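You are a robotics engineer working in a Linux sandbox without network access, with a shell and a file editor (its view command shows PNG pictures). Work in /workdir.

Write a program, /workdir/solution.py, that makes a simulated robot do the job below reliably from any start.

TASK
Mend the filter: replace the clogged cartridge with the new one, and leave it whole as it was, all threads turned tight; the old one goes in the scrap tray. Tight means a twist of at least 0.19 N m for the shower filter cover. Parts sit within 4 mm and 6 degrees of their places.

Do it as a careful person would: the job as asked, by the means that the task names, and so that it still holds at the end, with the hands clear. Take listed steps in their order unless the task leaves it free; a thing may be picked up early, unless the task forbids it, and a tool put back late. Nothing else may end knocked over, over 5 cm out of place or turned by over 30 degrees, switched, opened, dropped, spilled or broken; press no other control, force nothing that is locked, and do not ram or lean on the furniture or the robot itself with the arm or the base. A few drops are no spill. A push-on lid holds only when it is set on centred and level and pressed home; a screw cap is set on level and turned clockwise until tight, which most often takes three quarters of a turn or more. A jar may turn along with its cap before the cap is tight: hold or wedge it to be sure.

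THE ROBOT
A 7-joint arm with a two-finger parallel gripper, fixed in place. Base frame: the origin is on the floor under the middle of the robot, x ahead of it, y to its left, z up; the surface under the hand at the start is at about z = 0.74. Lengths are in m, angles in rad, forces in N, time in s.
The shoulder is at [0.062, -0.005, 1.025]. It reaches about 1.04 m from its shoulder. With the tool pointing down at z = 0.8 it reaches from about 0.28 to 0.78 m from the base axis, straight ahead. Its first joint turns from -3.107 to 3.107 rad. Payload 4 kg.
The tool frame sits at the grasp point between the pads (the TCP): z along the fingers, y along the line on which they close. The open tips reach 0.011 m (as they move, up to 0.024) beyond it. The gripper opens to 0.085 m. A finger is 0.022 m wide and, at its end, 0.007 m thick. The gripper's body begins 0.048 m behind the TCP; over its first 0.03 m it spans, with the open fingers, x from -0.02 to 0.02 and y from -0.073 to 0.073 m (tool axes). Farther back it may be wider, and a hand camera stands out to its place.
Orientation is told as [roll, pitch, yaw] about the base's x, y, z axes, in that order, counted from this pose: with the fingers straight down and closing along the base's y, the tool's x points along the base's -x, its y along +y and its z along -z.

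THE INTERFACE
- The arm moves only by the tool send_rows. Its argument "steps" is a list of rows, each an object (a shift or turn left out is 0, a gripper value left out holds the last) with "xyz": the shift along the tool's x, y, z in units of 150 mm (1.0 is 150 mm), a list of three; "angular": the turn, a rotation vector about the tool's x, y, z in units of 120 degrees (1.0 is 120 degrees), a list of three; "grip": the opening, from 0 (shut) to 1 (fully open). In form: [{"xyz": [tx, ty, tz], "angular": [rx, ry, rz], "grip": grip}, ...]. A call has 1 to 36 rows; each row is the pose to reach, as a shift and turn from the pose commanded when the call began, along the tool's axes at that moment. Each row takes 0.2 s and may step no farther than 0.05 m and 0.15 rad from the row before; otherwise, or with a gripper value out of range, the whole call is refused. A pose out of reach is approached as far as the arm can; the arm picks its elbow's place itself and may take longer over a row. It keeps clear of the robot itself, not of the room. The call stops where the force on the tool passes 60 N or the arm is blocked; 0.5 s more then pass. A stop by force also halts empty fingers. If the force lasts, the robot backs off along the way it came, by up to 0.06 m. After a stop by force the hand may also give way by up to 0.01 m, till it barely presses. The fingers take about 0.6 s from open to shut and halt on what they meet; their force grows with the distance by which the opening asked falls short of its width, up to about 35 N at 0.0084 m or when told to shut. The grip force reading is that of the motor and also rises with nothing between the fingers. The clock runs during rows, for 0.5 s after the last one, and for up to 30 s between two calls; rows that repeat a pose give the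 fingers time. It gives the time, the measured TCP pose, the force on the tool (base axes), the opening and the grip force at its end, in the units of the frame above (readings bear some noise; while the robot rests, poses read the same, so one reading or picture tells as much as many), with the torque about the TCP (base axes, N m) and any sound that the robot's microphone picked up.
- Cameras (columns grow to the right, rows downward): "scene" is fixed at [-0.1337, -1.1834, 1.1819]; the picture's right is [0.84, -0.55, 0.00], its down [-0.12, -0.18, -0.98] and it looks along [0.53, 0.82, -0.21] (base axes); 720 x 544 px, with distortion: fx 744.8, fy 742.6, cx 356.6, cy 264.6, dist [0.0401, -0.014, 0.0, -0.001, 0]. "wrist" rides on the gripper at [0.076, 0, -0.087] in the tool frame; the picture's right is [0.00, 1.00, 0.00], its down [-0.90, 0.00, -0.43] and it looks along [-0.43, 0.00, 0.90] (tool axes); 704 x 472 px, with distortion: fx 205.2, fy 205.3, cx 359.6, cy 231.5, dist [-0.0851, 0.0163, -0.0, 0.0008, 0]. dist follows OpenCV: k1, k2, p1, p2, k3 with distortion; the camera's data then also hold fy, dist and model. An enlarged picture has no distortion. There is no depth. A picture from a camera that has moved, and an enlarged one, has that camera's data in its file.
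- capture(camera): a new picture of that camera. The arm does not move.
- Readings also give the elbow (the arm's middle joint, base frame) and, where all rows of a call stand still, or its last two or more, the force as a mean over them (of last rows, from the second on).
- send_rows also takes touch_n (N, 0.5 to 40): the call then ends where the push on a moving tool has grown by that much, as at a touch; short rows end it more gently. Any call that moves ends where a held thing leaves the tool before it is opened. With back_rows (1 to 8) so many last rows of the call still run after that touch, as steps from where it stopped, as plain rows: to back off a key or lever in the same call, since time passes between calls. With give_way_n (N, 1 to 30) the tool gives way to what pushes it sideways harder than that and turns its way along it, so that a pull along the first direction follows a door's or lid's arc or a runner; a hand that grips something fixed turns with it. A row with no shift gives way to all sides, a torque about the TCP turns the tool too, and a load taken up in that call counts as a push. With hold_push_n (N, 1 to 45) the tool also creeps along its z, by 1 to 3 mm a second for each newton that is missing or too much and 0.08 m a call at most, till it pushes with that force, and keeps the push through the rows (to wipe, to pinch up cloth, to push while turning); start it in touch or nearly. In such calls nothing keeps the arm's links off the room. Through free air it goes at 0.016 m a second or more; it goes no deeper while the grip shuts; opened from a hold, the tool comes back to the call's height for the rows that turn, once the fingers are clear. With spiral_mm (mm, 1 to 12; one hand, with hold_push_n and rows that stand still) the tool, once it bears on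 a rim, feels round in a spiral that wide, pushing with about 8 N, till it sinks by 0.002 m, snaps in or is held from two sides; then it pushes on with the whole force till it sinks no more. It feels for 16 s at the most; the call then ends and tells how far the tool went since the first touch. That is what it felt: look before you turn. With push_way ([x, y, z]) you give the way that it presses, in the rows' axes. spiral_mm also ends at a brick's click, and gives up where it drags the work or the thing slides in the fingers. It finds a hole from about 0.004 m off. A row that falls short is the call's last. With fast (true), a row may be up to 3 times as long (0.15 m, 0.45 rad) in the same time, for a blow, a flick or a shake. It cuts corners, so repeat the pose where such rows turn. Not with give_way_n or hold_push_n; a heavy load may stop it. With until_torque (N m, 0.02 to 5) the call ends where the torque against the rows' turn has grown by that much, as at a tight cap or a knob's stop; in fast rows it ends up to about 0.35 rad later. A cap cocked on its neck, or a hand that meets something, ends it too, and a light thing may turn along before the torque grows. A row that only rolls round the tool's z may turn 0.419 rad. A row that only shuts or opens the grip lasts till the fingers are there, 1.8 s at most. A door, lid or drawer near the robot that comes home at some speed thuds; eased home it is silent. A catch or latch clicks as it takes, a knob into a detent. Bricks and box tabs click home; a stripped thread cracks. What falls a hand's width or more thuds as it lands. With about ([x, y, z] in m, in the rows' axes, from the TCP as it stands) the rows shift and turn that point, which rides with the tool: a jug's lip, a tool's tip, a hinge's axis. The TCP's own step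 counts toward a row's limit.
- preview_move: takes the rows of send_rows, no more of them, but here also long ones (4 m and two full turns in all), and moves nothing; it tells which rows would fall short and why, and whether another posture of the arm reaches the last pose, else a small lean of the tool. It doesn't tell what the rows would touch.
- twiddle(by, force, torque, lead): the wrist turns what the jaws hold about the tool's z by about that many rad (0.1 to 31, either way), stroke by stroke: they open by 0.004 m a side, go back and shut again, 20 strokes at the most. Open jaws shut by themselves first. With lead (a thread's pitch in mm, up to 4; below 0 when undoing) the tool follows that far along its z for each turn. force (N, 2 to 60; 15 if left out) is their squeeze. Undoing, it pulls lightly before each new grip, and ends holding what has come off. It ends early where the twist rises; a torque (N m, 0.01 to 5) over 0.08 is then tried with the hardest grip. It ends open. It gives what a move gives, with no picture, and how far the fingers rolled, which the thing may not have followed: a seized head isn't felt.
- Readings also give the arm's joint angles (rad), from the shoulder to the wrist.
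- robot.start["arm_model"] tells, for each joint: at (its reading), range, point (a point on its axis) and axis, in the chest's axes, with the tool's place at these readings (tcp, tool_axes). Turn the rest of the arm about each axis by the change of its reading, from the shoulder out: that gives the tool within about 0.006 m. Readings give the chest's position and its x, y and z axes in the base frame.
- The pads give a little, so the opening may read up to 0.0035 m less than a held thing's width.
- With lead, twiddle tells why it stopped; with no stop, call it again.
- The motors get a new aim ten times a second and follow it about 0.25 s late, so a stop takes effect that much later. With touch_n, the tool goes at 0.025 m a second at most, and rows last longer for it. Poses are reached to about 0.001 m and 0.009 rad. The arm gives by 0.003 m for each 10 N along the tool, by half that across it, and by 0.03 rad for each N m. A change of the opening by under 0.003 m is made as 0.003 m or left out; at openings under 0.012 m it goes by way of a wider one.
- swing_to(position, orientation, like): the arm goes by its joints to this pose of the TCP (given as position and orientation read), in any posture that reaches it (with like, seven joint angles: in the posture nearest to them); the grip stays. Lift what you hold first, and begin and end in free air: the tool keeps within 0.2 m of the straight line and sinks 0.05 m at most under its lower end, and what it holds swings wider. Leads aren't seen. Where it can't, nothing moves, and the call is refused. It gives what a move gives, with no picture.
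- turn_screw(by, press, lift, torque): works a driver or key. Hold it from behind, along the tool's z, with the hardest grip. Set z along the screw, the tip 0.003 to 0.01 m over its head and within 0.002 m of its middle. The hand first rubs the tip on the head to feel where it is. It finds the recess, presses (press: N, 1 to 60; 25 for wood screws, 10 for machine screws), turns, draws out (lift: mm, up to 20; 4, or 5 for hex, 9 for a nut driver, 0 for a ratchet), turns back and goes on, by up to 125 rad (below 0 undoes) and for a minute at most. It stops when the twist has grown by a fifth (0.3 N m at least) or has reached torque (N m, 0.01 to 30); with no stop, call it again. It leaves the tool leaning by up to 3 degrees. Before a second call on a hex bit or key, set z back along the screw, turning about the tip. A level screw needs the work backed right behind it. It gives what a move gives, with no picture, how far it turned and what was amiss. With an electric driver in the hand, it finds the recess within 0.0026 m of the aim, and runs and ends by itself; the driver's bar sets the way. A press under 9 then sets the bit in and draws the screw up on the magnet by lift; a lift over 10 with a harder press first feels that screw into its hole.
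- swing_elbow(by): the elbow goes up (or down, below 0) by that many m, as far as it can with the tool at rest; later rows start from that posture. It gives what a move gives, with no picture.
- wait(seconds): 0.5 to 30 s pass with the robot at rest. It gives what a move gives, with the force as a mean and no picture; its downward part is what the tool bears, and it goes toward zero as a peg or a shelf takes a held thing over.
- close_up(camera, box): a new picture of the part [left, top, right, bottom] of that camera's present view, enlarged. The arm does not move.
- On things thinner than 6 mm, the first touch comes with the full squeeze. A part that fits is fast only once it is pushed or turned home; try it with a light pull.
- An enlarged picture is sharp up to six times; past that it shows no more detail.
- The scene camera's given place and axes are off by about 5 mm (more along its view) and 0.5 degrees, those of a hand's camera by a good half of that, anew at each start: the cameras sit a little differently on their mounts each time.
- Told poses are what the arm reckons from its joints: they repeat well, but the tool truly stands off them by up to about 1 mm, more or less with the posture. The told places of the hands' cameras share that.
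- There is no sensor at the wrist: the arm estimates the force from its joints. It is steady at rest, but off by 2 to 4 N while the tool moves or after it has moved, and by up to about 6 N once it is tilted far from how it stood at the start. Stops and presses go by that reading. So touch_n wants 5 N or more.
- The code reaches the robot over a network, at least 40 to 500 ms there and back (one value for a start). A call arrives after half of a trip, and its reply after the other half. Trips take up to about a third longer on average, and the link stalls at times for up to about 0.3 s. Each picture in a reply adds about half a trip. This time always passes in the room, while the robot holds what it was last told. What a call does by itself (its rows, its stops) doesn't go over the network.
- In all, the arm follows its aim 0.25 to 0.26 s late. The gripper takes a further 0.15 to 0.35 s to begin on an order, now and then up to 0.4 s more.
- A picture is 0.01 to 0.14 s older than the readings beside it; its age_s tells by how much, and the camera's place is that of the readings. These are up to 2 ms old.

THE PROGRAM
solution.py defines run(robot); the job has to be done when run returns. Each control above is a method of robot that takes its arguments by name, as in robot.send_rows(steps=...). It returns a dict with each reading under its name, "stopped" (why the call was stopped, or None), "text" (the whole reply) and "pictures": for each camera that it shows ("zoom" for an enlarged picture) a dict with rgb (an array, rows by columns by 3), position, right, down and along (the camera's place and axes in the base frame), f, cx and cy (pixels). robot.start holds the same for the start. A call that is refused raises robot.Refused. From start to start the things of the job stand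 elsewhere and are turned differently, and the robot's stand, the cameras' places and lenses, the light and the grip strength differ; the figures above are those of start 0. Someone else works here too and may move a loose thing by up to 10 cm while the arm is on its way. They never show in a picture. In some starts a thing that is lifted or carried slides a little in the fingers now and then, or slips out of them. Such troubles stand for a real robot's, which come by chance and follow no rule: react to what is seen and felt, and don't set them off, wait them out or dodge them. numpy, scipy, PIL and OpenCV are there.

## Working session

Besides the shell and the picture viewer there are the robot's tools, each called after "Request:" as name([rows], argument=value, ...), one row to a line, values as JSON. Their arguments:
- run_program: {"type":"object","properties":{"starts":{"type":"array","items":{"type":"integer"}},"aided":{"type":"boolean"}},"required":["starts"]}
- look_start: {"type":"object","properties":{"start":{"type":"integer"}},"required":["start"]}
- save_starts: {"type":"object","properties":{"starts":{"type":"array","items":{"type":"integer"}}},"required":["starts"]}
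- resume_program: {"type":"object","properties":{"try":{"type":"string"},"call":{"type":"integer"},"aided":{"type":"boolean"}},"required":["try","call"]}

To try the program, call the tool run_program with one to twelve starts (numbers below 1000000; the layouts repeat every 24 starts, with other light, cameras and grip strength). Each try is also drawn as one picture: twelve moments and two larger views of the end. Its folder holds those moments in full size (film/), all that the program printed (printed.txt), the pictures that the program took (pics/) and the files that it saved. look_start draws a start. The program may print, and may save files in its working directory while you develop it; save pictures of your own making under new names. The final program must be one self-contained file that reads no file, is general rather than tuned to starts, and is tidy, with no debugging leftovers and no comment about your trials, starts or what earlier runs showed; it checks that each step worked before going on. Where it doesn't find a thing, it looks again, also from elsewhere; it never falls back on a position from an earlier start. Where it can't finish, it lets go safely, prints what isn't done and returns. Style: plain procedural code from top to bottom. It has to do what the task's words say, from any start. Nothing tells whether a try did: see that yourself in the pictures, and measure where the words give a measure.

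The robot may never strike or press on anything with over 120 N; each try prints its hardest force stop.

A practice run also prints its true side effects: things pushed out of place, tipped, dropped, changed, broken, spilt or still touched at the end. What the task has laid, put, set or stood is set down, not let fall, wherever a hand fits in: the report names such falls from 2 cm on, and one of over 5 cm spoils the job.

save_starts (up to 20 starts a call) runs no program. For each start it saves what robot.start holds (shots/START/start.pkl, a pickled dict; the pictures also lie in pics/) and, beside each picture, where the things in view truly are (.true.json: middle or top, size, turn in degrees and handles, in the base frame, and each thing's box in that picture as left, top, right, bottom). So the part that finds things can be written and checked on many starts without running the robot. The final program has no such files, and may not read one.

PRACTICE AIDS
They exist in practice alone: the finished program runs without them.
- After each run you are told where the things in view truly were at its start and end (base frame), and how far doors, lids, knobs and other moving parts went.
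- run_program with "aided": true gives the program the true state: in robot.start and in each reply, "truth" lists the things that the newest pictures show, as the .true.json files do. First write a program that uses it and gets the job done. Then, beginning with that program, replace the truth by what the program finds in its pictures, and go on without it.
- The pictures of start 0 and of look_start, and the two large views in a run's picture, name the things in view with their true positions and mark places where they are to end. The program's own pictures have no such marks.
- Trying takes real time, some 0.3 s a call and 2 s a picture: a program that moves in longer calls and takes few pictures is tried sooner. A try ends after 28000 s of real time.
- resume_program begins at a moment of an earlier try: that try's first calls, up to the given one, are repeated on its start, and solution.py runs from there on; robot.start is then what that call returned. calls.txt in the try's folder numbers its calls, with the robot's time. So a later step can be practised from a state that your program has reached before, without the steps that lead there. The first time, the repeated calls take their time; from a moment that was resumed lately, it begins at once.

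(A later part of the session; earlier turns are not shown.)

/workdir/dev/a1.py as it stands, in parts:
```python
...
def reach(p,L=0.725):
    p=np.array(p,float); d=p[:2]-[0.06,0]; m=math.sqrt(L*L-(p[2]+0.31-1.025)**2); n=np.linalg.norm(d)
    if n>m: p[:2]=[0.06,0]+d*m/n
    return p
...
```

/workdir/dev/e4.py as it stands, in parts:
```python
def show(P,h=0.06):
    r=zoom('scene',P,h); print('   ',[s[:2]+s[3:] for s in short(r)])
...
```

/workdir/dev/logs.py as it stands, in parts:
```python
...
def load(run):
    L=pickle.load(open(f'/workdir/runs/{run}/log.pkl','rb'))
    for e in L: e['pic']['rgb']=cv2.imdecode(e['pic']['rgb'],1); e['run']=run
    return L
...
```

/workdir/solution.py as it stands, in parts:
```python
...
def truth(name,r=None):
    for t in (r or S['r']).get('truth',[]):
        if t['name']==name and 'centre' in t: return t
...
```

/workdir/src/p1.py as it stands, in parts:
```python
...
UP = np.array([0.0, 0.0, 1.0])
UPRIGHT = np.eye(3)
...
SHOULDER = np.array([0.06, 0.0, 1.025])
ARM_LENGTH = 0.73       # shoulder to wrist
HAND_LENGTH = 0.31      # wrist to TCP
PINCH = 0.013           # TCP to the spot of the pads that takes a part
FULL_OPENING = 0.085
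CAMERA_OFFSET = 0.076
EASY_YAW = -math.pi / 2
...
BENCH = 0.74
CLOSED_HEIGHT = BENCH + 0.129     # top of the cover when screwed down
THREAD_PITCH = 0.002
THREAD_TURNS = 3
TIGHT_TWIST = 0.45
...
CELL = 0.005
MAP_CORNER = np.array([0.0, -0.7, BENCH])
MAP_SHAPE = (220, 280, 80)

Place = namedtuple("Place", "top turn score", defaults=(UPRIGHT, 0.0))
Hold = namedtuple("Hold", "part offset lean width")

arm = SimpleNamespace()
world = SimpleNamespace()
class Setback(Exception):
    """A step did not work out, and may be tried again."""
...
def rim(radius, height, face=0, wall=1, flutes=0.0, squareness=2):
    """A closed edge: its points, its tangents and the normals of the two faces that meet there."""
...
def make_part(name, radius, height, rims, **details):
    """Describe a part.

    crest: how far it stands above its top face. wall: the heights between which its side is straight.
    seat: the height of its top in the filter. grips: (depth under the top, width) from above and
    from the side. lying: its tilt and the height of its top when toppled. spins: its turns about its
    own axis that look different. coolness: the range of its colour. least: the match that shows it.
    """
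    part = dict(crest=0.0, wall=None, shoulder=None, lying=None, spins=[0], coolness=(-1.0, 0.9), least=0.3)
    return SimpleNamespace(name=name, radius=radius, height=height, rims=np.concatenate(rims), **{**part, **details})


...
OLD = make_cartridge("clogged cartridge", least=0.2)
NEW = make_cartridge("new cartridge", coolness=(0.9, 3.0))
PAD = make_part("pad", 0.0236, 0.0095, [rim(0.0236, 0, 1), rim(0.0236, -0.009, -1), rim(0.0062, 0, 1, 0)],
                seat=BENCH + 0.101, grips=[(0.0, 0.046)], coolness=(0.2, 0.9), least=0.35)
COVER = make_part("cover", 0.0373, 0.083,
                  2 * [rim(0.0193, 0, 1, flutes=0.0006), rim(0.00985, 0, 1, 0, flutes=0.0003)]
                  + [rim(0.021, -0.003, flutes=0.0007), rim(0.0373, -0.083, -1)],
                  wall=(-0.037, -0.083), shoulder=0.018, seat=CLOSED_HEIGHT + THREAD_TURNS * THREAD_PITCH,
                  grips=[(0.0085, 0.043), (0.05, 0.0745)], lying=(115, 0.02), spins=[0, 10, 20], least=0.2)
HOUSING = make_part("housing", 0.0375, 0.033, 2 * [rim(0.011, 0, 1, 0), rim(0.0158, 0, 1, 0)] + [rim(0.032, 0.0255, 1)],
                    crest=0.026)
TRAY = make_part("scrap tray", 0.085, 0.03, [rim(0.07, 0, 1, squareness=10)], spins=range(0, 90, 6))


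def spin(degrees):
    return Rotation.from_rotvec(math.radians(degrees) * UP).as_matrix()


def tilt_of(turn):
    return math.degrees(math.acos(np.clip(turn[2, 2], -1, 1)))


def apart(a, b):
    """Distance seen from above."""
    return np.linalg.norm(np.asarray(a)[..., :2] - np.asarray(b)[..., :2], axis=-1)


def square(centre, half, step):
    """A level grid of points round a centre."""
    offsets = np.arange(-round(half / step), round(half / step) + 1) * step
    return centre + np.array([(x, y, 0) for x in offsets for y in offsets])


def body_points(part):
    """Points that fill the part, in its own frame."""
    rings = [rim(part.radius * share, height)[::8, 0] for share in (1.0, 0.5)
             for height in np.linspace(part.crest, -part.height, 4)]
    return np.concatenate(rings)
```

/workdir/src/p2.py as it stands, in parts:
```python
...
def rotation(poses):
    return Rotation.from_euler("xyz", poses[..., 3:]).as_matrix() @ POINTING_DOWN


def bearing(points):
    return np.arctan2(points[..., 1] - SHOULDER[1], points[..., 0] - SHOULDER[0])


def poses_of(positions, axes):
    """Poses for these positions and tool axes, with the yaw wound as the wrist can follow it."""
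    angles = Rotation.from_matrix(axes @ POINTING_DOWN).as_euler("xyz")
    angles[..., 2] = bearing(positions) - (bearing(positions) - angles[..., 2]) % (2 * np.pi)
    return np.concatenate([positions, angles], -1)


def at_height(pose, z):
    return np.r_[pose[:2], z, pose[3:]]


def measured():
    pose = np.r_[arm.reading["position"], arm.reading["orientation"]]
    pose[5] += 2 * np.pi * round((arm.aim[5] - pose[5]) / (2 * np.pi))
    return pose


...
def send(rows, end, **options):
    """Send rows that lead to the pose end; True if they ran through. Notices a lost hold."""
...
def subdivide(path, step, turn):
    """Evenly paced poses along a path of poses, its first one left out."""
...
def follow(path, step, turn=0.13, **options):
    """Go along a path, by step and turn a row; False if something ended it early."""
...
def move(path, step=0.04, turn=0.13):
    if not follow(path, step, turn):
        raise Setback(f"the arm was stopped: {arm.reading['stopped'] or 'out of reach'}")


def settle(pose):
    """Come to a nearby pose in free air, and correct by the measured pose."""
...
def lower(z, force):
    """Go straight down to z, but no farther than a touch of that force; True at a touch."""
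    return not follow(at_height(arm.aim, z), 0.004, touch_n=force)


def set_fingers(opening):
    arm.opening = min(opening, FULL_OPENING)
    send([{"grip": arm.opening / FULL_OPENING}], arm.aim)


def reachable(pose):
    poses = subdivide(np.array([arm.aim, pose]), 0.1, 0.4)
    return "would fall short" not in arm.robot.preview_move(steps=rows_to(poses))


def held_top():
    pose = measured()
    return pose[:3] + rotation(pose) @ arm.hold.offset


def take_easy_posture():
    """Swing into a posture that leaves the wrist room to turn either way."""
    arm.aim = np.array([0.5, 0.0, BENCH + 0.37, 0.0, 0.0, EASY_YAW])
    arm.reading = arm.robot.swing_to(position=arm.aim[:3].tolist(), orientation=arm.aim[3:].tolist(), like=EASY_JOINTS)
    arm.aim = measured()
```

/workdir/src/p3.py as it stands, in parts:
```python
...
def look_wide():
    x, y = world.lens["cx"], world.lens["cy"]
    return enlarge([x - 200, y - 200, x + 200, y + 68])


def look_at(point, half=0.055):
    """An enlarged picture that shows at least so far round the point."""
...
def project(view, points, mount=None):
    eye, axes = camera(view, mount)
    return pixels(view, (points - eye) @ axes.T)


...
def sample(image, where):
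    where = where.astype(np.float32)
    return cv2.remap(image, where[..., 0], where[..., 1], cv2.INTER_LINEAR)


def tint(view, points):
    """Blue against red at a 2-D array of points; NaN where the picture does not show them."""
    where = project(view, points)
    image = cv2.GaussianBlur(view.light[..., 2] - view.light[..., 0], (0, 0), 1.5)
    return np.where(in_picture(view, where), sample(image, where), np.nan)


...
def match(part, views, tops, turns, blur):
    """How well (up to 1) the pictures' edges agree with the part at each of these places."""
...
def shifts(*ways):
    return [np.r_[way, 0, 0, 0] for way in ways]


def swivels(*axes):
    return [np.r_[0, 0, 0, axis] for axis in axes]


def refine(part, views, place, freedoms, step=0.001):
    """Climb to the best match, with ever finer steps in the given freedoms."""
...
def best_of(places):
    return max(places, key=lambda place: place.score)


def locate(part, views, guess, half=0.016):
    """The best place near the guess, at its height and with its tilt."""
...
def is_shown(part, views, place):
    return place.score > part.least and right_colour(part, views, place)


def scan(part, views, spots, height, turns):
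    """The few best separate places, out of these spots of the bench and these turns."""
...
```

View /tmp/m.png

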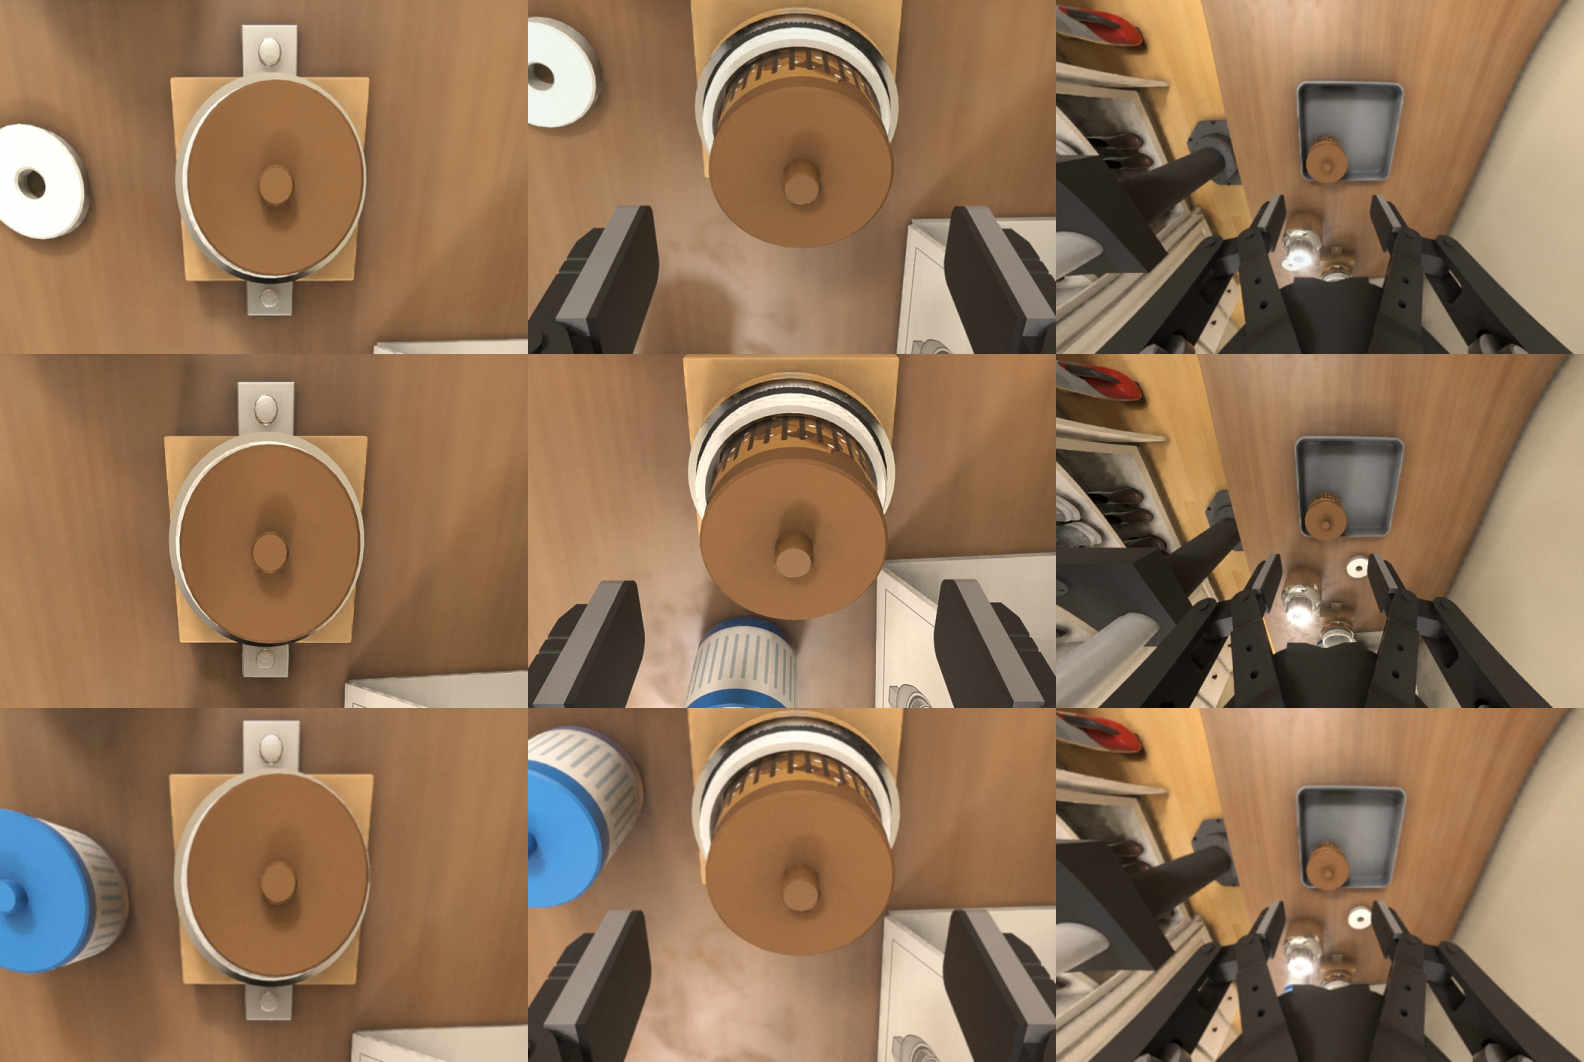

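```bash
cd /workdir/src && python - <<'E'
s=open('p1.py').read()
s=s.replace('''TRAY = make_part("scrap tray", 0.085, 0.03, [rim(0.07, 0, 1, squareness=10)], spins=range(0, 90, 6))
''','''TRAY = make_part("scrap tray", 0.09, 0.03, [rim(half, 0, 1, squareness=14) for half in (0.067, 0.07)],
                 spins=range(0, 90, 10), coolness=(0.3, 0.9))
PARTS = {part.name: part for part in (OLD, NEW, PAD, COVER, HOUSING, TRAY)}
''')
s=s.replace('''MAP_SHAPE = (220, 280, 80)
''','''MAP_SHAPE = (220, 280, 80)
GROUND = MAP_CORNER + CELL * np.moveaxis(np.indices((*MAP_SHAPE[:2], 1)), 0, -1)[:, :, 0]
CROWDING = np.array([12, 3, 1.5, 0.8, 0.4, 0.2, 0])     # cost of a gap of so many cells
''')
open('p1.py','w').write(s)
s=open('p2.py').read()
s=s.replace('''    arm.opening = min(opening, FULL_OPENING)
    send([{"grip": arm.opening / FULL_OPENING}], arm.aim)''','''    send([{"grip": min(opening / FULL_OPENING, 1.0)}], arm.aim)''')
open('p2.py','w').write(s)
E
cat > p4.py <<'E'
# ---------------------------------------------------------------------------------------------
# The map of the bench, and planning poses and ways on it

def cells_of(points):
    cells = np.clip(np.rint((points - MAP_CORNER) / CELL), 0, np.array(MAP_SHAPE) - 1).astype(int)
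    return cells[..., 0], cells[..., 1], cells[..., 2]


def footprint(part, place):
    """The cells that the part covers, and how high it stands."""
    points = place.top + part.rims[:, 0] @ place.turn.T
    i, j, _ = cells_of(points)
    covered = np.zeros(MAP_SHAPE[:2], np.uint8)
    cv2.fillConvexPoly(covered, cv2.convexHull(np.c_[j, i].astype(np.int32)), 1)
    return covered, points[:, 2].max()


def widen(image, cells):
    return cv2.dilate(image, cv2.getStructuringElement(cv2.MORPH_ELLIPSE, (2 * cells + 1,) * 2))


def map_bench(views):
    """Find the bench's front edge, the wall, and what stands on the bench besides the parts.

    Where no picture shows wood, something stands. It is taken to rise as steeply as the leaflet.
    """
    centre = world.places[HOUSING.name].top
    xs, near = GROUND[:, 0, 0], np.abs(GROUND[0, :, 1] - centre[1] - 0.1) < 0.3
    tints = np.array([tint(view, GROUND) for view in views])
    wood = (tints - world.wood_tint < 0.22).any(0)
    steps = [np.abs(np.gradient(sample(view.light.mean(2), project(view, GROUND)), axis=0)) for view in views]
    steps = np.where(np.isfinite(tints), steps, 0).sum(0) / np.maximum(np.isfinite(tints).sum(0), 1)
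    world.front = xs[(np.percentile(steps[:, near], 30, axis=1) * (np.abs(centre[0] - xs - 0.18) < 0.12)).argmax()]
    wall = xs[wood[:, near].mean(1) > 0.15].max() + CELL

    block = apart(GROUND, centre) < 0.057
    known = sum(widen(footprint(PARTS[name], place)[0], 3) for name, place in world.places.items()) > 0
    taken = ~(wood | known | block) & (GROUND[..., 0] > world.front + 0.02)
    taken = cv2.morphologyEx(taken.astype(np.uint8), cv2.MORPH_OPEN, np.ones((3, 3), np.uint8))
    depth = np.zeros(taken.shape, np.float32)
    for i in range(1, len(xs)):
        depth[i] = taken[i] * (depth[i - 1] + CELL)
    depth = taken * cv2.dilate(depth, np.ones((1, 13), np.uint8))
    world.fixtures = np.where(taken, BENCH + np.minimum(1.6 * depth, 0.28), block * (BENCH + 0.027)).astype(np.float32)
    world.fixtures[xs > wall] = 3.0


def height_map(without=None):
    """How high things stand over each cell; zero where the bench is bare."""
    heights = world.fixtures.copy()
    for name, place in world.places.items():
        if PARTS[name] is not without:
            covered, height = footprint(PARTS[name], place)
            heights = np.maximum(heights, covered * np.float32(height))
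    return heights


def gap_map(without=None):
    """For each point of the space over the bench, the gap to the nearest thing, in cells."""
    heights, levels = height_map(without), BENCH + CELL * np.arange(MAP_SHAPE[2])
    gaps = np.zeros(MAP_SHAPE, np.uint8)
    for cells in range(len(CROWDING) - 1):
        gaps += levels > widen(heights, cells)[..., None] + cells * CELL
    return gaps


def hand_points(opening):
    """Points in the tool frame that fill the hand, box by box."""
    half = opening / 2
    fingers = [((-0.011, 0.011), (half, half + 0.009), (0.005, 0.021)),
               ((-0.013, 0.013), (half, half + 0.016), (-0.02, 0.005)),
               ((-0.018, 0.018), (half, min(half + 0.033, 0.073)), (-0.048, -0.02)),
               ((-0.02, 0.02), (0.025, 0.073), (-0.09, -0.048))]
    boxes = fingers + [(x, (-y[1], -y[0]), z) for x, y, z in fingers] + [
        ((0.04, 0.099), (-0.02, 0.02), (-0.122, -0.083)),
        ((-0.056, -0.02), (-0.018, 0.018), (-0.128, -0.083)),
        ((0.03, 0.078), (-0.046, 0.046), (-0.175, -0.135)),
        ((-0.038, 0.038), (-0.038, 0.038), (-0.26, -0.1)),
        ((-0.05, 0.05), (-0.05, 0.05), (-0.36, -0.26))]
    return np.array([list(itertools.product(*(np.linspace(*span, 3) for span in box))) for box in boxes])


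def stretch(poses):
    """How much farther from the shoulder the wrist would be than the arm is long."""
    wrists = poses[:, :3] - HAND_LENGTH * rotation(poses)[:, :, 2]
    return np.linalg.norm(wrists - SHOULDER, axis=1) - ARM_LENGTH


def awkwardness(poses, opening, gaps):
    """The cost of each pose: for nearness to things, a stretched arm, and a leaning or twisted wrist."""
    axes, hand = rotation(poses), hand_points(opening)
    points = (poses[:, None, :3] + hand.reshape(-1, 3) @ axes.transpose(0, 2, 1)).reshape(-1, *hand.shape)
    crowding = CROWDING[gaps[cells_of(points)].min(2)].sum(1)
    scraping = np.maximum(BENCH + 0.001 - points[..., 2].min((1, 2)), 0) / 0.0003
    stretching = (np.maximum(stretch(poses + np.r_[0.06 * UP, 0, 0, 0]) + 0.015, 0) / 0.006) ** 2
    leaning = np.arccos(np.clip(-axes[:, 2, 2], -1, 1))
    twist = np.abs(poses[:, 5] - bearing(poses) + np.pi)
    twisting = 0.4 * np.abs(poses[:, 5] - EASY_YAW) + 20 * np.maximum(twist - 2.9, 0)
    return crowding + scraping + stretching + 4 * leaning + twisting


def cheapest(poses, costs):
    """The index of the cheapest pose that the arm can reach."""
    for index in np.argsort(costs)[:25]:
        if reachable(poses[index]):
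            return index
    raise Setback("the arm cannot reach there")


def tool_axes(lean):
    """The tool's axes at every yaw, with the jaws level and the fingers leaning by that angle."""
    return rotation(np.array([(0, 0, 0, 0, lean, yaw) for yaw in np.radians(range(0, 360, 15))]))


def set_down_options(hold, targets, gaps):
    """Poses that stand the held part upright on targets (x, y, z, cost); their costs and targets."""
    axes = tool_axes(hold.lean)
    targets = np.repeat(targets, len(axes), 0)
    axes = np.tile(axes, (len(targets) // len(axes), 1, 1))
    poses = poses_of(targets[:, :3] - axes @ hold.offset, axes)
    return poses, awkwardness(poses, hold.width + 0.018, gaps) + targets[:, 3], targets[:, :3]


def plan_grip(part, place, targets):
    """A pose to take the part in, chosen so that it can be stood on one of the targets."""
    axis, gaps = place.turn[:, 2], gap_map(without=part)
    turn = Rotation.from_euler("yz", [math.radians(tilt_of(place.turn)), math.atan2(axis[1], axis[0])]).as_matrix()
    widest = 20 if tilt_of(turn) < 45 else 70
    poses, costs, holds = [], [], []
    for lean in np.radians(range(-widest, widest + 1, 5)):
        depth, width = part.grips[0 if widest == 20 else -1]
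        offset = PINCH * UP + depth * tool_axes(lean)[0, 2]
        hold, axes = Hold(part, offset, lean, width), turn @ tool_axes(lean)
        poses.append(poses_of(place.top - axes @ offset, axes))
        costs.append(awkwardness(poses[-1], width + 0.018, gaps) + set_down_options(hold, targets, gaps)[1].min())
        holds += [hold] * len(axes)
    poses = np.concatenate(poses)
    best = cheapest(poses, np.concatenate(costs))
    return poses[best], holds[best]


def parking_spots(part):
    """Free spots near the filter, away from the bench's edge and from the other parts' ways."""
    centre = world.places[HOUSING.name].top
    spots = square(np.r_[centre[:2], BENCH + part.height], 0.3, 0.015)
    bare = (height_map(without=part) == 0) & (GROUND[..., 0] > world.front)
    gap = cv2.distanceTransform(bare.astype(np.uint8), cv2.DIST_L2, 5)[cells_of(spots)[:2]] * CELL - part.radius
    costs = apart(spots, centre) / 0.04 + (np.maximum(0.055 - gap, 0) / 0.01) ** 2
    costs += (np.maximum(world.front + 0.11 - spots[:, 0], 0) / 0.02) ** 2
    costs += (np.maximum(apart(spots, SHOULDER) - 0.68, 0) / 0.01) ** 2
    for name, place in world.places.items():
        if name != part.name and apart(place.top, centre) > 0.05:
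            lane = apart(spots[:, None], np.linspace(centre, place.top, 30)).min(1)
            costs += (np.maximum(part.radius + 0.045 - lane, 0) / 0.02) ** 2
    return np.c_[spots, costs][np.argsort(costs)[:40]]


def way_to(goal, bend, points, heights):
    """A path to the goal, bent aside and raised over the heights; and its cost."""
    middle = (arm.aim + goal) / 2 + np.r_[bend, 0, 0, 0]
    path = np.vstack([arm.aim, subdivide(np.array([arm.aim, middle, goal]), 0.008, 0.06)])
    where = path[:, None, :3] + points @ rotation(path).transpose(0, 2, 1)
    rise = heights[cells_of(where)[:2]] - where[..., 2]
    at_wall = rise > 1
    needed = path[:, 2] + np.where(at_wall, 0, rise).max(1).clip(0)
    steps = np.arange(len(path))
    path[:, 2] = (needed - 0.012 * np.abs(steps[:, None] - steps)).max(1)
    length = np.linalg.norm(np.diff(path[:, :3], axis=0), axis=1).sum()
    return path, length + 0.02 * at_wall.sum() + 10 * stretch(path).clip(0).sum()


def travel(goal):
    """Go up, then over or round what is in the way, to the goal or as low over it as is clear."""
    points = hand_points(arm.reading["width"]).reshape(-1, 3)
    floor, step, turn = BENCH + 0.1, 0.04, 0.13
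    if arm.hold:
        body = arm.hold.offset + body_points(arm.hold.part) @ rotation(np.r_[0, 0, 0, 0, arm.hold.lean, 0])
        points, floor, step, turn = np.vstack([points, body]), BENCH + 0.038, 0.014, 0.09
    heights = np.maximum(widen(height_map(), 2) + 0.01, floor)
    path, _ = min((way_to(goal, bend, points, heights) for bend in square(0, 0.1, 0.05)), key=lambda way: way[1])
    if path[0, 2] > arm.aim[2] + 0.001:
        move(path[0], step / 2)
    move(path, step, turn)


E
cat > p5.py <<'E'
# ---------------------------------------------------------------------------------------------
# Finding things

def wide_views(x, ys):
    views = []
    for y in ys:
        pose = np.array([x, y, BENCH + 0.37, 0.0, 0.0, EASY_YAW])
        if world.fixtures is None:
            move(pose)
        else:
            travel(pose)
        views.append(look_wide())
    return views


def sweep(x=0.58):
    """Pictures from high above, along the whole bench."""
    return wide_views(x, (0.26, 0.07, -0.12, -0.31))


def bench_spots(centre=(0.64, 0.05), half=0.5):
    """Spots round the centre where a part could stand and be reached."""
    spots = square(np.r_[centre[:2], BENCH], half, 0.004)
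    spots = spots[(spots[:, 0] > world.front) & (apart(spots, SHOULDER) < 0.85)]
    if world.fixtures is not None:
        spots = spots[world.fixtures[cells_of(spots)[:2]] < BENCH + 0.04]
    return spots


def scan_upright(part, views, spots, height=None):
    return scan(part, views, spots, height or BENCH + part.height, [spin(degrees) for degrees in part.spins[::2]])


def hover_view(point, back, half, yaws=None):
    """A picture of the point from near above, with the fingers held back from it by that much."""
    axes = np.concatenate([tool_axes(lean) for lean in np.radians([0, -15, 15])])
    poses = poses_of(point + 0.07 * UP - back * axes[:, :, 0] * (1, 1, 0), axes)
    costs = awkwardness(poses, arm.reading["width"], gap_map())
    if yaws is not None:
        costs += 3 * np.abs(poses[:, 5] - yaws)
    travel(poses[cheapest(poses, costs)])
    return look_at(point - 0.01 * UP, half)


def inspect(part, guess):
    """Look at the guessed place from two sides; the part's exact place, or None if it is not there."""
    half = part.radius + (0.03 if tilt_of(guess.turn) < 45 else 0.06)
    views = [hover_view(guess.top + part.crest * UP, back, half) for back in (CAMERA_OFFSET, 0.0)]
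    return fit(part, views, guess)


def fit(part, views, guess):
    """The part's place near the guess, taken as level unless the pictures clearly say otherwise."""
    level = locate(part, views, guess)
    level = refine(part, views, level, shifts(*UPRIGHT))
    free = best_of(refine(part, views, level, shifts(*UPRIGHT) + swivels(*level.turn.T[:2]), step) for step in (0.001, 0.003))
    place = free if free.score > 1.25 * level.score or tilt_of(level.turn) > 1 else level
    return place if is_shown(part, views, place) else None


def unexplained(part, places):
    """Those of the places that no other known thing stands in."""
    others = [place for name, place in world.places.items() if name not in (part.name, TRAY.name)]
    return [place for place in places
            if all(apart(place.top, other.top) > 0.03 or place.top[2] > other.top[2] + 0.006 for other in others)]


def search(part, views, spots):
    """The likeliest places of a part that may stand or lie anywhere on these spots, or on the filter."""
    places = scan_upright(part, views, spots)
    if part.lying:
        tilt, height = part.lying
        turns = Rotation.from_euler("yz", [(tilt, way) for way in range(0, 360, 15)], degrees=True).as_matrix()
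        places += scan(part, views, spots[::2], BENCH + height, turns)
    if part.grips:
        leans = [(0, 0)] + [(tilt, way) for tilt in (15, 30) for way in range(0, 360, 45)]
        turns = Rotation.from_euler("yz", leans, degrees=True).as_matrix()
        for rise in (0.0, 0.009, 0.018, 0.027):
            places += scan(part, views, square(world.places[HOUSING.name].top, 0.04, 0.004), part.seat + rise, turns)[:1]
    return sorted(unexplained(part, places), key=lambda place: -place.score)[:3]


def guesses(part):
    """Where to look for the part: where it was, then round about there, then on the whole bench."""
    last = world.places[part.name]
    if part.name not in world.strayed:
        yield last
    x, y = np.clip(last.top[0], 0.5, 0.64), np.clip(last.top[1], -0.2, 0.25)
    yield from search(part, wide_views(x, (y + 0.04, y - 0.17)), bench_spots(last.top, 0.16))
    yield from search(part, sweep(), bench_spots())


def find(part):
    for guess in guesses(part):
        place = inspect(part, guess)
        if place and unexplained(part, [place]):
            world.places[part.name] = place
            world.strayed.discard(part.name)
            return place
    raise Setback(f"the {part.name} is not to be seen")


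def calibrate(part):
    """Work out how the camera sits on its mount, from views of one part at a known height."""
    top = world.places[part.name].top
    stands = [(CAMERA_OFFSET, -90), (0.0, -150), (0.0, -90), (0.0, -30)]
    views = [hover_view(top + part.crest * UP, back, 0.06, math.radians(yaw)) for back, yaw in stands]

    def misfit(values, marks):
        point = np.r_[values[6:], top[2]]
        errors = [(project(view, point, values[:6]) - mark) / view.f * np.linalg.norm(point - view.eye) / 0.0003
                  for view, mark in zip(views, marks)]
        return np.concatenate(errors + [values[:3] / 0.003, values[3:6] / 0.005])

    for half in (0.016, 0.006):
        marks = [project(view, locate(part, [view], Place(top), half).top) for view in views]
        values = least_squares(misfit, np.r_[world.mount, top[:2]], loss="soft_l1", x_scale=0.001, args=[marks]).x
        world.mount, top = values[:6], np.r_[values[6:], top[2]]
    place = locate(part, views, Place(top), 0.002)
    if not is_shown(part, views, place):
        world.mount = np.zeros(6)
        raise Setback(f"the {part.name} is not where it seemed to be")
    world.places[part.name] = place
    return place


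def survey():
    """Find the closed filter, the new cartridge and the tray, and map the bench."""
    world.places, world.fixtures, world.front = {}, None, 0.4
    move(at_height(arm.aim, BENCH + 0.37))
    views = sweep(next(world.sweep_lines))
    middle = square(np.array([0.64, 0.0, BENCH]), 0.12, 0.01)[None]
    world.wood_tint = np.nanpercentile([tint(view, middle * (1, 3, 1)) for view in views], 30)
    for part, height in ((COVER, CLOSED_HEIGHT), (NEW, None), (TRAY, None)):
        places = scan_upright(part, views, bench_spots(), height)
        if not places or places[0].score < part.least:
            raise Setback(f"the {part.name} is not to be seen")
        world.places[part.name] = places[0]
    world.places[HOUSING.name] = Place(np.r_[world.places[COVER.name].top[:2], BENCH + HOUSING.height])
    map_bench(views)
    world.places[HOUSING.name].top[:2] = calibrate(COVER).top[:2]


def look_round():
    """Follow the loose things on the bench, as someone may have moved them."""
    centre = world.places[HOUSING.name].top
    views = wide_views(0.58, (centre[1] + 0.16, centre[1] - 0.2))
    for part in (TRAY, NEW, COVER, PAD):
        last = world.places.get(part.name)
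        if last and not on_filter(last) and tilt_of(last.turn) < 10 and part.name not in world.strayed:
            here = locate(part, views, last, 0.006)
            places = unexplained(part, scan_upright(part, views, bench_spots(last.top, 0.11)))
            if places and places[0].score > max(part.least, 1.5 * here.score):
                world.places[part.name] = places[0]


def on_filter(place):
    return apart(place.top, world.places[HOUSING.name].top) < 0.045 and place.top[2] > BENCH + 0.06


def is_seated(part, place):
    centred = apart(place.top, world.places[HOUSING.name].top) < 0.004
    return centred and abs(place.top[2] - part.seat) < 0.0025 and tilt_of(place.turn) < 5


E
cat > p6.py <<'E'
# ---------------------------------------------------------------------------------------------
# Taking and setting down

def close_on(part, width):
    set_fingers(0.0)
    if abs(arm.reading["width"] - width) > 0.005:
        raise Setback(f"the fingers did not close on the {part.name}")


def reach_down(pose):
    """From straight above, go down to the pose with open fingers."""
    settle(at_height(pose, arm.aim[2]))
    if lower(pose[2], 10) and measured()[2] > pose[2] + 0.003:
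        raise Setback("the open fingers met something")


def take(part, place, targets):
    """Grip the part at its place, after a last look that it is still there."""
    pose, hold = plan_grip(part, place, targets)
    set_fingers(hold.width + 0.018)
    travel(pose)
    seen = locate(part, [look_at(place.top, part.radius + 0.03)], place, 0.002)
    if seen.score < 0.6 * part.least or apart(seen.top, place.top) > 0.004:
        raise Setback(f"the {part.name} has moved")
    reach_down(pose)
    close_on(part, hold.width)
    arm.hold = hold._replace(width=arm.reading["width"])
    del world.places[part.name]


def gauge_hold():
    """See how the part sits between the fingers, as it may have slid or swung."""
    part, pose = arm.hold.part, measured()
    axes = rotation(pose)
    top, turn = held_top(), axes @ rotation(np.r_[0, 0, 0, 0, arm.hold.lean, 0]).T
    views = [look_at(top - 0.3 * part.height * turn[:, 2])]
    slides = square(0, 0.012, 0.002) @ axes.T[[0, 2, 1]]
    starts = []
    for swing in Rotation.from_rotvec(np.outer(np.radians(range(-20, 21, 5)), axes[:, 1])).as_matrix():
        scores = match(part, views, top + slides, swing @ turn, 0.0015)
        starts.append(Place(top + slides[scores.argmax()], swing @ turn, scores.max()))
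    starts = [start._replace(turn=start.turn @ spin(degrees)) for degrees in part.spins
              for start in (Place(top, turn), best_of(starts))]
    freedoms = shifts(axes[:, 0], axes[:, 2]) + swivels(axes[:, 1])
    place = best_of(refine(part, views, start, freedoms) for start in starts)
    if place.score > part.least:
        up = place.turn[:, 2] @ axes
        arm.hold = arm.hold._replace(offset=(place.top - pose[:3]) @ axes, lean=math.atan2(up[0], -up[2]))
    return place


def carry(targets):
    """Lift the held part and bring it upright over the best of the targets; that target."""
    travel(arm.aim)
    gauge_hold()
    poses, costs, tops = set_down_options(arm.hold, targets, gap_map())
    best = cheapest(poses, costs)
    travel(poses[best])
    return tops[best]


def set_down(top, force=5):
    """Line the held part up over its target and lower it there till it touches."""
    gauge_hold()
    pose = np.r_[0, 0, 0, 0, arm.hold.lean, arm.aim[5]]
    pose[:3] = top - rotation(pose) @ arm.hold.offset
    settle(at_height(pose, max(arm.aim[2], pose[2] + 0.012)))
    if not lower(pose[2] - 0.01, force):
        raise Setback(f"nothing bears the {arm.hold.part.name}")
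    return pose


def feel_into_seat(pose):
    """If the held part bears on a rim, feel round for the seat and go on down."""
    if measured()[2] > pose[2] + 0.004:
        down = (-UP @ rotation(arm.aim)).tolist()
        send([{}] * 2, arm.aim, hold_push_n=8, spiral_mm=4, push_way=down)
        arm.aim = measured()
    if measured()[2] > pose[2] + 0.004:
        lower(pose[2] - 0.01, 5)


def let_go(pose):
    """Open the fingers, if the part has come down as far as this pose would have it, and draw off."""
    part = arm.hold.part
    if measured()[2] > pose[2] + 0.005:
        raise Setback(f"the {part.name} did not come down to its place")
    world.places[part.name] = Place(held_top())
    width, arm.hold = arm.hold.width, None
    set_fingers(width + 0.018)
    travel(arm.aim)


def park():
    let_go(set_down(carry(parking_spots(arm.hold.part))))


def pry_pad():
    """Peel the gripped pad off its spigot, pressing on its edge so that the cartridge stays down."""
    move(at_height(arm.aim, arm.aim[2] - 0.007), 0.002)
    start = arm.aim
    side = rotation(start)[:, 1]
    pivot = held_top() * (1, 1, 0) - PAD.radius * side + (OLD.seat - 0.007) * UP
    path = []
    for angle in np.radians([5, 10, 15, 20]):
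        roll = Rotation.from_rotvec(angle * np.cross(side, UP)).as_matrix()
        position = pivot + roll @ (start[:3] - pivot) + min(0.017 * angle, 0.003) * side
        path.append(poses_of(position, roll @ rotation(start)))
    move(path, 0.02, 0.02)
    move(at_height(arm.aim, arm.aim[2] + 0.018), 0.003)
    move(at_height(start, start[2] + 0.037), 0.01, 0.07)


E
cat > p7.py <<'E'
# ---------------------------------------------------------------------------------------------
# The thread

LEFT_YAW, RIGHT_YAW = math.radians(-30), math.radians(-150)
STROKE_RISE = THREAD_PITCH * (LEFT_YAW - RIGHT_YAW) / (2 * np.pi)
COVER_DEPTH, COVER_WIDTH = COVER.grips[0]


def thread_pose(top, yaw):
    return np.r_[top + (PINCH - COVER_DEPTH) * UP, 0.0, 0.0, yaw]


def open_round_cover(top, yaw):
    """Bring the open fingers round the cover's knob."""
    set_fingers(COVER_WIDTH + 0.014)
    travel(thread_pose(top, yaw))
    reach_down(thread_pose(top, yaw))


def stroke(top, rise, from_yaw, to_yaw, turn=0.13, **options):
    """Turn the cover once from yaw to yaw, following the thread; False if the turn was stopped."""
    move(thread_pose(top, from_yaw))
    close_on(COVER, COVER_WIDTH)
    complete = follow(thread_pose(top + rise * UP, to_yaw), 0.01, turn, **options)
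    if "crack" in arm.reading["text"]:
        print("The thread cracked.")
    set_fingers(COVER_WIDTH + 0.014)
    return complete


def unscrew_cover():
    """Undo the cover till it has risen by the whole thread, and somewhat more."""
    for _ in range(4):
        top = find(COVER).top
        left = COVER.seat - top[2]
        open_round_cover(top, RIGHT_YAW)
        for _ in range(2 if left < 0.0013 else math.ceil(left / STROKE_RISE)):
            rise = np.clip(COVER.seat - top[2], 0, STROKE_RISE)
            if not stroke(top, rise, RIGHT_YAW, LEFT_YAW):
                raise Setback("the cover does not turn")
            top = top + rise * UP
        world.places[COVER.name] = Place(top)
        travel(arm.aim)
        if left < 0.0013:
            return
    raise Setback("the cover does not come loose")


def run_cover_down(top):
    """Turn the cover clockwise till it resists, more slowly towards the end."""
    open_round_cover(top, LEFT_YAW)
    for _ in range(3 * THREAD_TURNS + 4):
        turn = 0.13 if top[2] > CLOSED_HEIGHT + 2.5 * STROKE_RISE else 0.06
        if not stroke(top - 0.001 * UP, -STROKE_RISE, LEFT_YAW, RIGHT_YAW, turn, until_torque=0.3):
            break
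        top = top - STROKE_RISE * UP
    travel(arm.aim)


def tighten_cover(top):
    """Turn on by small steps till the measured twist is well over what counts as tight."""
    open_round_cover(top, LEFT_YAW)
    idle = arm.reading["ft_torque"][2]
    close_on(COVER, COVER_WIDTH)
    twist = 0.0
    while twist < TIGHT_TWIST and arm.aim[5] > RIGHT_YAW:
        move(arm.aim - np.r_[0, 0, 0, 0, 0, 0.035])
        twist = abs(arm.reading["ft_torque"][2] - idle)
    set_fingers(COVER_WIDTH + 0.014)
    travel(arm.aim)
    if twist < TIGHT_TWIST:
        raise Setback("the cover is not tight yet")
    print(f"The cover is tightened with {twist:.2f} N m.")


# ---------------------------------------------------------------------------------------------
# The job

def set_aside(part, place):
    take(part, place, parking_spots(part))
    if part is PAD and on_filter(place) and place.top[2] < PAD.seat + 0.005 and tilt_of(place.turn) < 8:
        pry_pad()
    park()


def remove_cover():
    place = find(COVER)
    if on_filter(place) or tilt_of(place.turn) > 10:
        set_aside(COVER, place)
    centre = world.places[HOUSING.name].top
    world.places[OLD.name] = Place(np.r_[centre[:2], OLD.seat])
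    world.places[PAD.name] = Place(np.r_[centre[:2], PAD.seat])


def remove_pad():
    place = find(PAD)
    if on_filter(place):
        set_aside(PAD, place)


def tray_spots():
    """Spots on the tray's floor, the middle ones first."""
    tray = world.places[TRAY.name]
    offsets = square(0, 0.03, 0.01)
    tops = (tray.top + offsets @ tray.turn.T) * (1, 1, 0) + (BENCH + 0.004 + OLD.height) * UP
    return np.c_[tops, (np.abs(offsets).max(1) / 0.015) ** 2]


def in_tray(place):
    tray = world.places[TRAY.name]
    return np.abs((place.top - tray.top) @ tray.turn)[:2].max() < 0.045 and place.top[2] < BENCH + OLD.height + 0.01


def scrap_old_cartridge():
    find(TRAY)
    take(OLD, find(OLD), tray_spots())
    for _ in range(3):
        top, tray = carry(tray_spots()), world.places[TRAY.name]
        views = [look_wide()]
        world.places[TRAY.name] = best_of([locate(TRAY, views, tray, 0.004)]
                                          + scan_upright(TRAY, views, bench_spots(tray.top, 0.11)))
        if apart(world.places[TRAY.name].top, tray.top) < 0.008:
            break
    let_go(set_down(top))
    place = find(OLD)
    find(TRAY)
    if not in_tray(place):
        raise Setback("the clogged cartridge is not in the tray")


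def bring_to_seat(part, place, base, force=5):
    """Take the part and lower it on the filter, centred on base; the pose in which it would be home."""
    target = np.array([[*base.top[:2], part.seat, 0.0]])
    take(part, place, target)
    return set_down(carry(target), force)


def fit_cartridge():
    """Have the new cartridge stand in the housing; its place."""
    place = find(NEW)
    if is_seated(NEW, place):
        return place
    if on_filter(place):
        set_aside(NEW, place)
    housing = calibrate(HOUSING)
    pose = bring_to_seat(NEW, find(NEW), housing)
    feel_into_seat(pose)
    let_go(pose)
    return checked_seat(NEW)


def fit_pad():
    """Have the pad pressed home on the new cartridge."""
    place = find(PAD)
    if is_seated(PAD, place):
        return
    if on_filter(place):
        set_aside(PAD, place)
    cartridge = fit_cartridge()
    pose = bring_to_seat(PAD, find(PAD), cartridge, 8)
    for _ in range(2):
        touch = arm.aim
        move(at_height(touch, pose[2] - 0.008), 0.002)
        move(at_height(touch, pose[2]), 0.004)
        break
    let_go(pose)
    checked_seat(PAD)


def checked_seat(part):
    place = find(part)
    if not is_seated(part, place):
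        raise Setback(f"the {part.name} does not sit right")
    return place


def fit_cover():
    place = find(COVER)
    if on_filter(place):
        set_aside(COVER, place)
    if world.unsure:
        fit_pad()
    pose = bring_to_seat(COVER, find(COVER), world.places[HOUSING.name])
    feel_into_seat(pose)
    let_go(pose)
    checked_seat(COVER)


def screw_cover():
    place = find(COVER)
    if place.top[2] > CLOSED_HEIGHT + 0.001:
        run_cover_down(place.top)
        place = find(COVER)
    if place.top[2] > CLOSED_HEIGHT + 0.0015 or tilt_of(place.turn) > 4:
        raise Setback("the cover has not run down its thread")
    tighten_cover(place.top)


def free_hand():
    """Set down what is held, open the fingers and go up clear of everything."""
    for _ in range(3):
        try:
            if arm.hold:
                park()
            if world.fixtures is not None:
                set_fingers(max(arm.reading["width"] + 0.012, 0.06))
                travel(arm.aim)
            return
        except (Setback, arm.robot.Refused) as trouble:
            print(f"While freeing the hand: {trouble}.")


def attempt(name, step):
    """Do a step, starting it afresh after each setback; False if it cannot be done."""
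    world.unsure = False
    for _ in range(6):
        try:
            if step is not survey:
                look_round()
            step()
            return True
        except (Setback, arm.robot.Refused) as trouble:
            print(f"Trying to {name}: {trouble}.")
            world.unsure = True
            free_hand()
    return False


STEPS = [("find the parts", survey),
         ("unscrew the cover", unscrew_cover),
         ("set the cover aside", remove_cover),
         ("set the pad aside", remove_pad),
         ("put the clogged cartridge in the tray", scrap_old_cartridge),
         ("fit the new cartridge", fit_cartridge),
         ("fit the pad", fit_pad),
         ("set the cover on", fit_cover),
         ("screw the cover tight", screw_cover)]


def run(robot):
    arm.robot, arm.reading, arm.hold = robot, robot.start, None
    arm.aim = np.r_[robot.start["position"], robot.start["orientation"]]
    world.lens = robot.start["pictures"]["wrist"]
    axes = rotation(arm.aim)
    world.camera_eye = (world.lens["position"] - arm.aim[:3]) @ axes
    world.camera_axes = np.array([world.lens[way] for way in ("right", "down", "along")]) @ axes
    world.mount, world.strayed, world.fixtures = np.zeros(6), set(), None
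    world.sweep_lines = itertools.cycle((0.58, 0.52, 0.64))

    take_easy_posture()
    set_fingers(FULL_OPENING)
    for number, (name, step) in enumerate(STEPS):
        if not attempt(name, step):
            print("Not done: " + ", ".join(name for name, _ in STEPS[number:]) + ".")
            return
    centre = world.places[HOUSING.name].top
    travel(np.array([0.5, centre[1] + 0.1, BENCH + 0.3, 0.0, 0.0, EASY_YAW]))
    print("The filter is mended.")
E
sed -i 's/part = dict(crest=0.0, wall=None, shoulder=None, lying=None,/part = dict(crest=0.0, wall=None, shoulder=None, grips=None, lying=None,/' p1.py
cat > tail.py <<'E'


# ===== development tail =====
import time, pickle, traceback
LOG=[]; OUT=[]
TN={'cover':'shower filter cover','pad':'sediment pad','housing':'shower filter housing'}
TOPOFF={'cover':0.042,'pad':0.005,'housing':0.001,'new cartridge':0.0255,'clogged cartridge':0.0255}
D=SimpleNamespace(truth={},calls=0,t0=time.time(),c0=time.process_time())
def say(*a):
    OUT.append('%3d %6.1f '%(D.calls,arm.reading['time_s'])+' '.join(str(x) for x in a))
def mm(v): return np.round(np.asarray(v)*1000,1).tolist()
def err(part,place):
    t=D.truth.get(TN.get(part.name,part.name))
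    if not t or place is None: return ''
    if 'centre' not in t: return 'err %s'%mm(place.top[:2]-t['top'][:2])
    return 'err %s true tilt %s'%(mm(place.top-place.turn[:,2]*TOPOFF[part.name]-t['centre']),t['tilt'])
def desc(part,p): return 'None' if p is None else '%s %s tilt %.1f sc %.2f %s'%(part.name,mm(p.top),tilt_of(p.turn),p.score,err(part,p))
class Spy:
    def __init__(s,r): s.r=r; s.start=r.start; s.Refused=r.Refused
    def __getattr__(s,n):
        def f(**kw):
            D.calls+=1
            r=getattr(s.r,n)(**kw)
            for t in r.get('truth') or []:
                if 'centre' in t or 'tray' in t['name'] and 'goal' not in t['name']: D.truth[t['name']]=t
            if n=='close_up':
                p=dict(r['pictures']['zoom']); p['rgb']=cv2.imencode('.jpg',p['rgb'],[1,97])[1]
                LOG.append(dict(tag=D.calls,pic=p,p=arm.reading['position'],o=arm.reading['orientation'],w=arm.reading['width'],truth=r.get('truth'),mount=world.mount.copy(),
                                hold=arm.hold and (arm.hold.part.name,arm.hold.offset,arm.hold.lean),wood=getattr(world,'wood_tint',0)))
            elif n!='preview_move':
                extra=[l for l in r['text'].split('\n') if not l.startswith(('time_s','position','orientation','wrist_force','ft_torque','width','finger_force','joint angles','elbow','chest','truth'))]
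                if r['stopped'] or len(extra)>1 or 'reach' in r['text'] or len(kw)>1: say('   ',n,{k:v for k,v in kw.items() if k!='steps'},r['position'],r['orientation'],'F',r['wrist_force'],'T',r['ft_torque'],'w',r['width'],str(extra)[:260])
            elif 'would fall short' in r: say('    preview short',r['text'][:150].replace('\n',' '))
            return r
        return f
def wrap(name,show):
    f=globals()[name]
    def g(*a,**k):
        try: r=f(*a,**k)
        except Setback as e:
            say(name,'SETBACK',e); raise
        show(r,*a); return r
    globals()[name]=g
wrap('fit',lambda r,part,v,g: say('fit',desc(part,r)))
wrap('calibrate',lambda r,part: say('calib',desc(part,r),'mount',mm(world.mount)))
wrap('gauge_hold',lambda r: say('gauge',desc(arm.hold.part,r),'off',mm(arm.hold.offset),'lean %.1f'%math.degrees(arm.hold.lean),'w',arm.reading['width']))
wrap('plan_grip',lambda r,part,*a: say('grip',part.name,mm(r[0][:3]),np.degrees(r[0][3:]).round().tolist(),'lean %.0f'%math.degrees(r[1].lean)))
wrap('carry',lambda r,*a: say('carried',mm(r),mm(arm.aim[:3]),np.degrees(arm.aim[3:]).round().tolist()))
wrap('set_down',lambda r,*a: say('touch excess',mm(measured()[2]-r[2])))
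wrap('search',lambda r,part,*a: say('search',[desc(part,p) for p in r]))
def _mb(r,v):
    say('map front',round(world.front,3),[desc(PARTS[n],p) for n,p in world.places.items()]); np.save('heights.npy',height_map().astype(np.float16))
wrap('map_bench',_mb)
_lr=look_round
def look_round():
    b=dict(world.places); _lr()
    for n,p in world.places.items():
        if p is not b[n]: say('MOVED',mm(b[n].top),desc(PARTS[n],p))
_at=attempt
def attempt(name,step):
    say('==',name,'real %.0f cpu %.0f'%(time.time()-D.t0,time.process_time()-D.c0)); return _at(name,step)
_print=print
def print(*a): say('PRINT',*a); _print(D.calls,*a)
_run=run
def run(robot):
    try: _run(Spy(robot))
    except Exception: _print(traceback.format_exc()[-700:])
    finally:
        say('end real %.0f cpu %.0f'%(time.time()-D.t0,time.process_time()-D.c0)); _print(OUT[-1])
        pickle.dump(LOG,open('log.pkl','wb')); open('trace.txt','w').write('\n'.join(OUT)+'\n')
E
cat > ../dev/build.sh <<'E'
#!/bin/bash
cd /workdir/src; cat p[1-7].py $( [ "$1" = final ] || echo ${1:-tail.py} $2 ) > ../solution.py; cd ..; python -c "import ast;ast.parse(open('solution.py').read())"; python -m pyflakes solution.py 2>/dev/null | head; wc -l solution.py
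E
chmod +x ../dev/build.sh; ../dev/build.sh; cd ..; python -c "
import pickle,glob
s=pickle.load(open(sorted(glob.glob('shots/*/start.pkl'))[0],'rb')); print({k:(v if k!='rgb' else 0) for k,v in s['pictures']['wrist'].items()}); print(s.keys())"
```

```text
1216 solution.py
{'position': array([0.3897, 0.2522, 1.1928]), 'right': array([0.0017, 1.    , 0.0019]), 'down': array([ 0.902 , -0.0023,  0.4318]), 'along': array([ 0.4318,  0.001 , -0.902 ]), 'f': 205.2, 'cx': 359.6, 'cy': 231.5, 'fy': 205.3, 'dist': array([-0.0851,  0.0163, -0.    ,  0.0008,  0.    ]), 'model': 'radial', 'age_s': 0.107, 'rgb': 0}
dict_keys(['stopped', 'text', 'time_s', 'position', 'orientation', 'wrist_force', 'ft_torque', 'width', 'finger_force', 'joint angles', 'elbow', 'chest position', 'chest axes', 'pictures', 'arm_model'])
```

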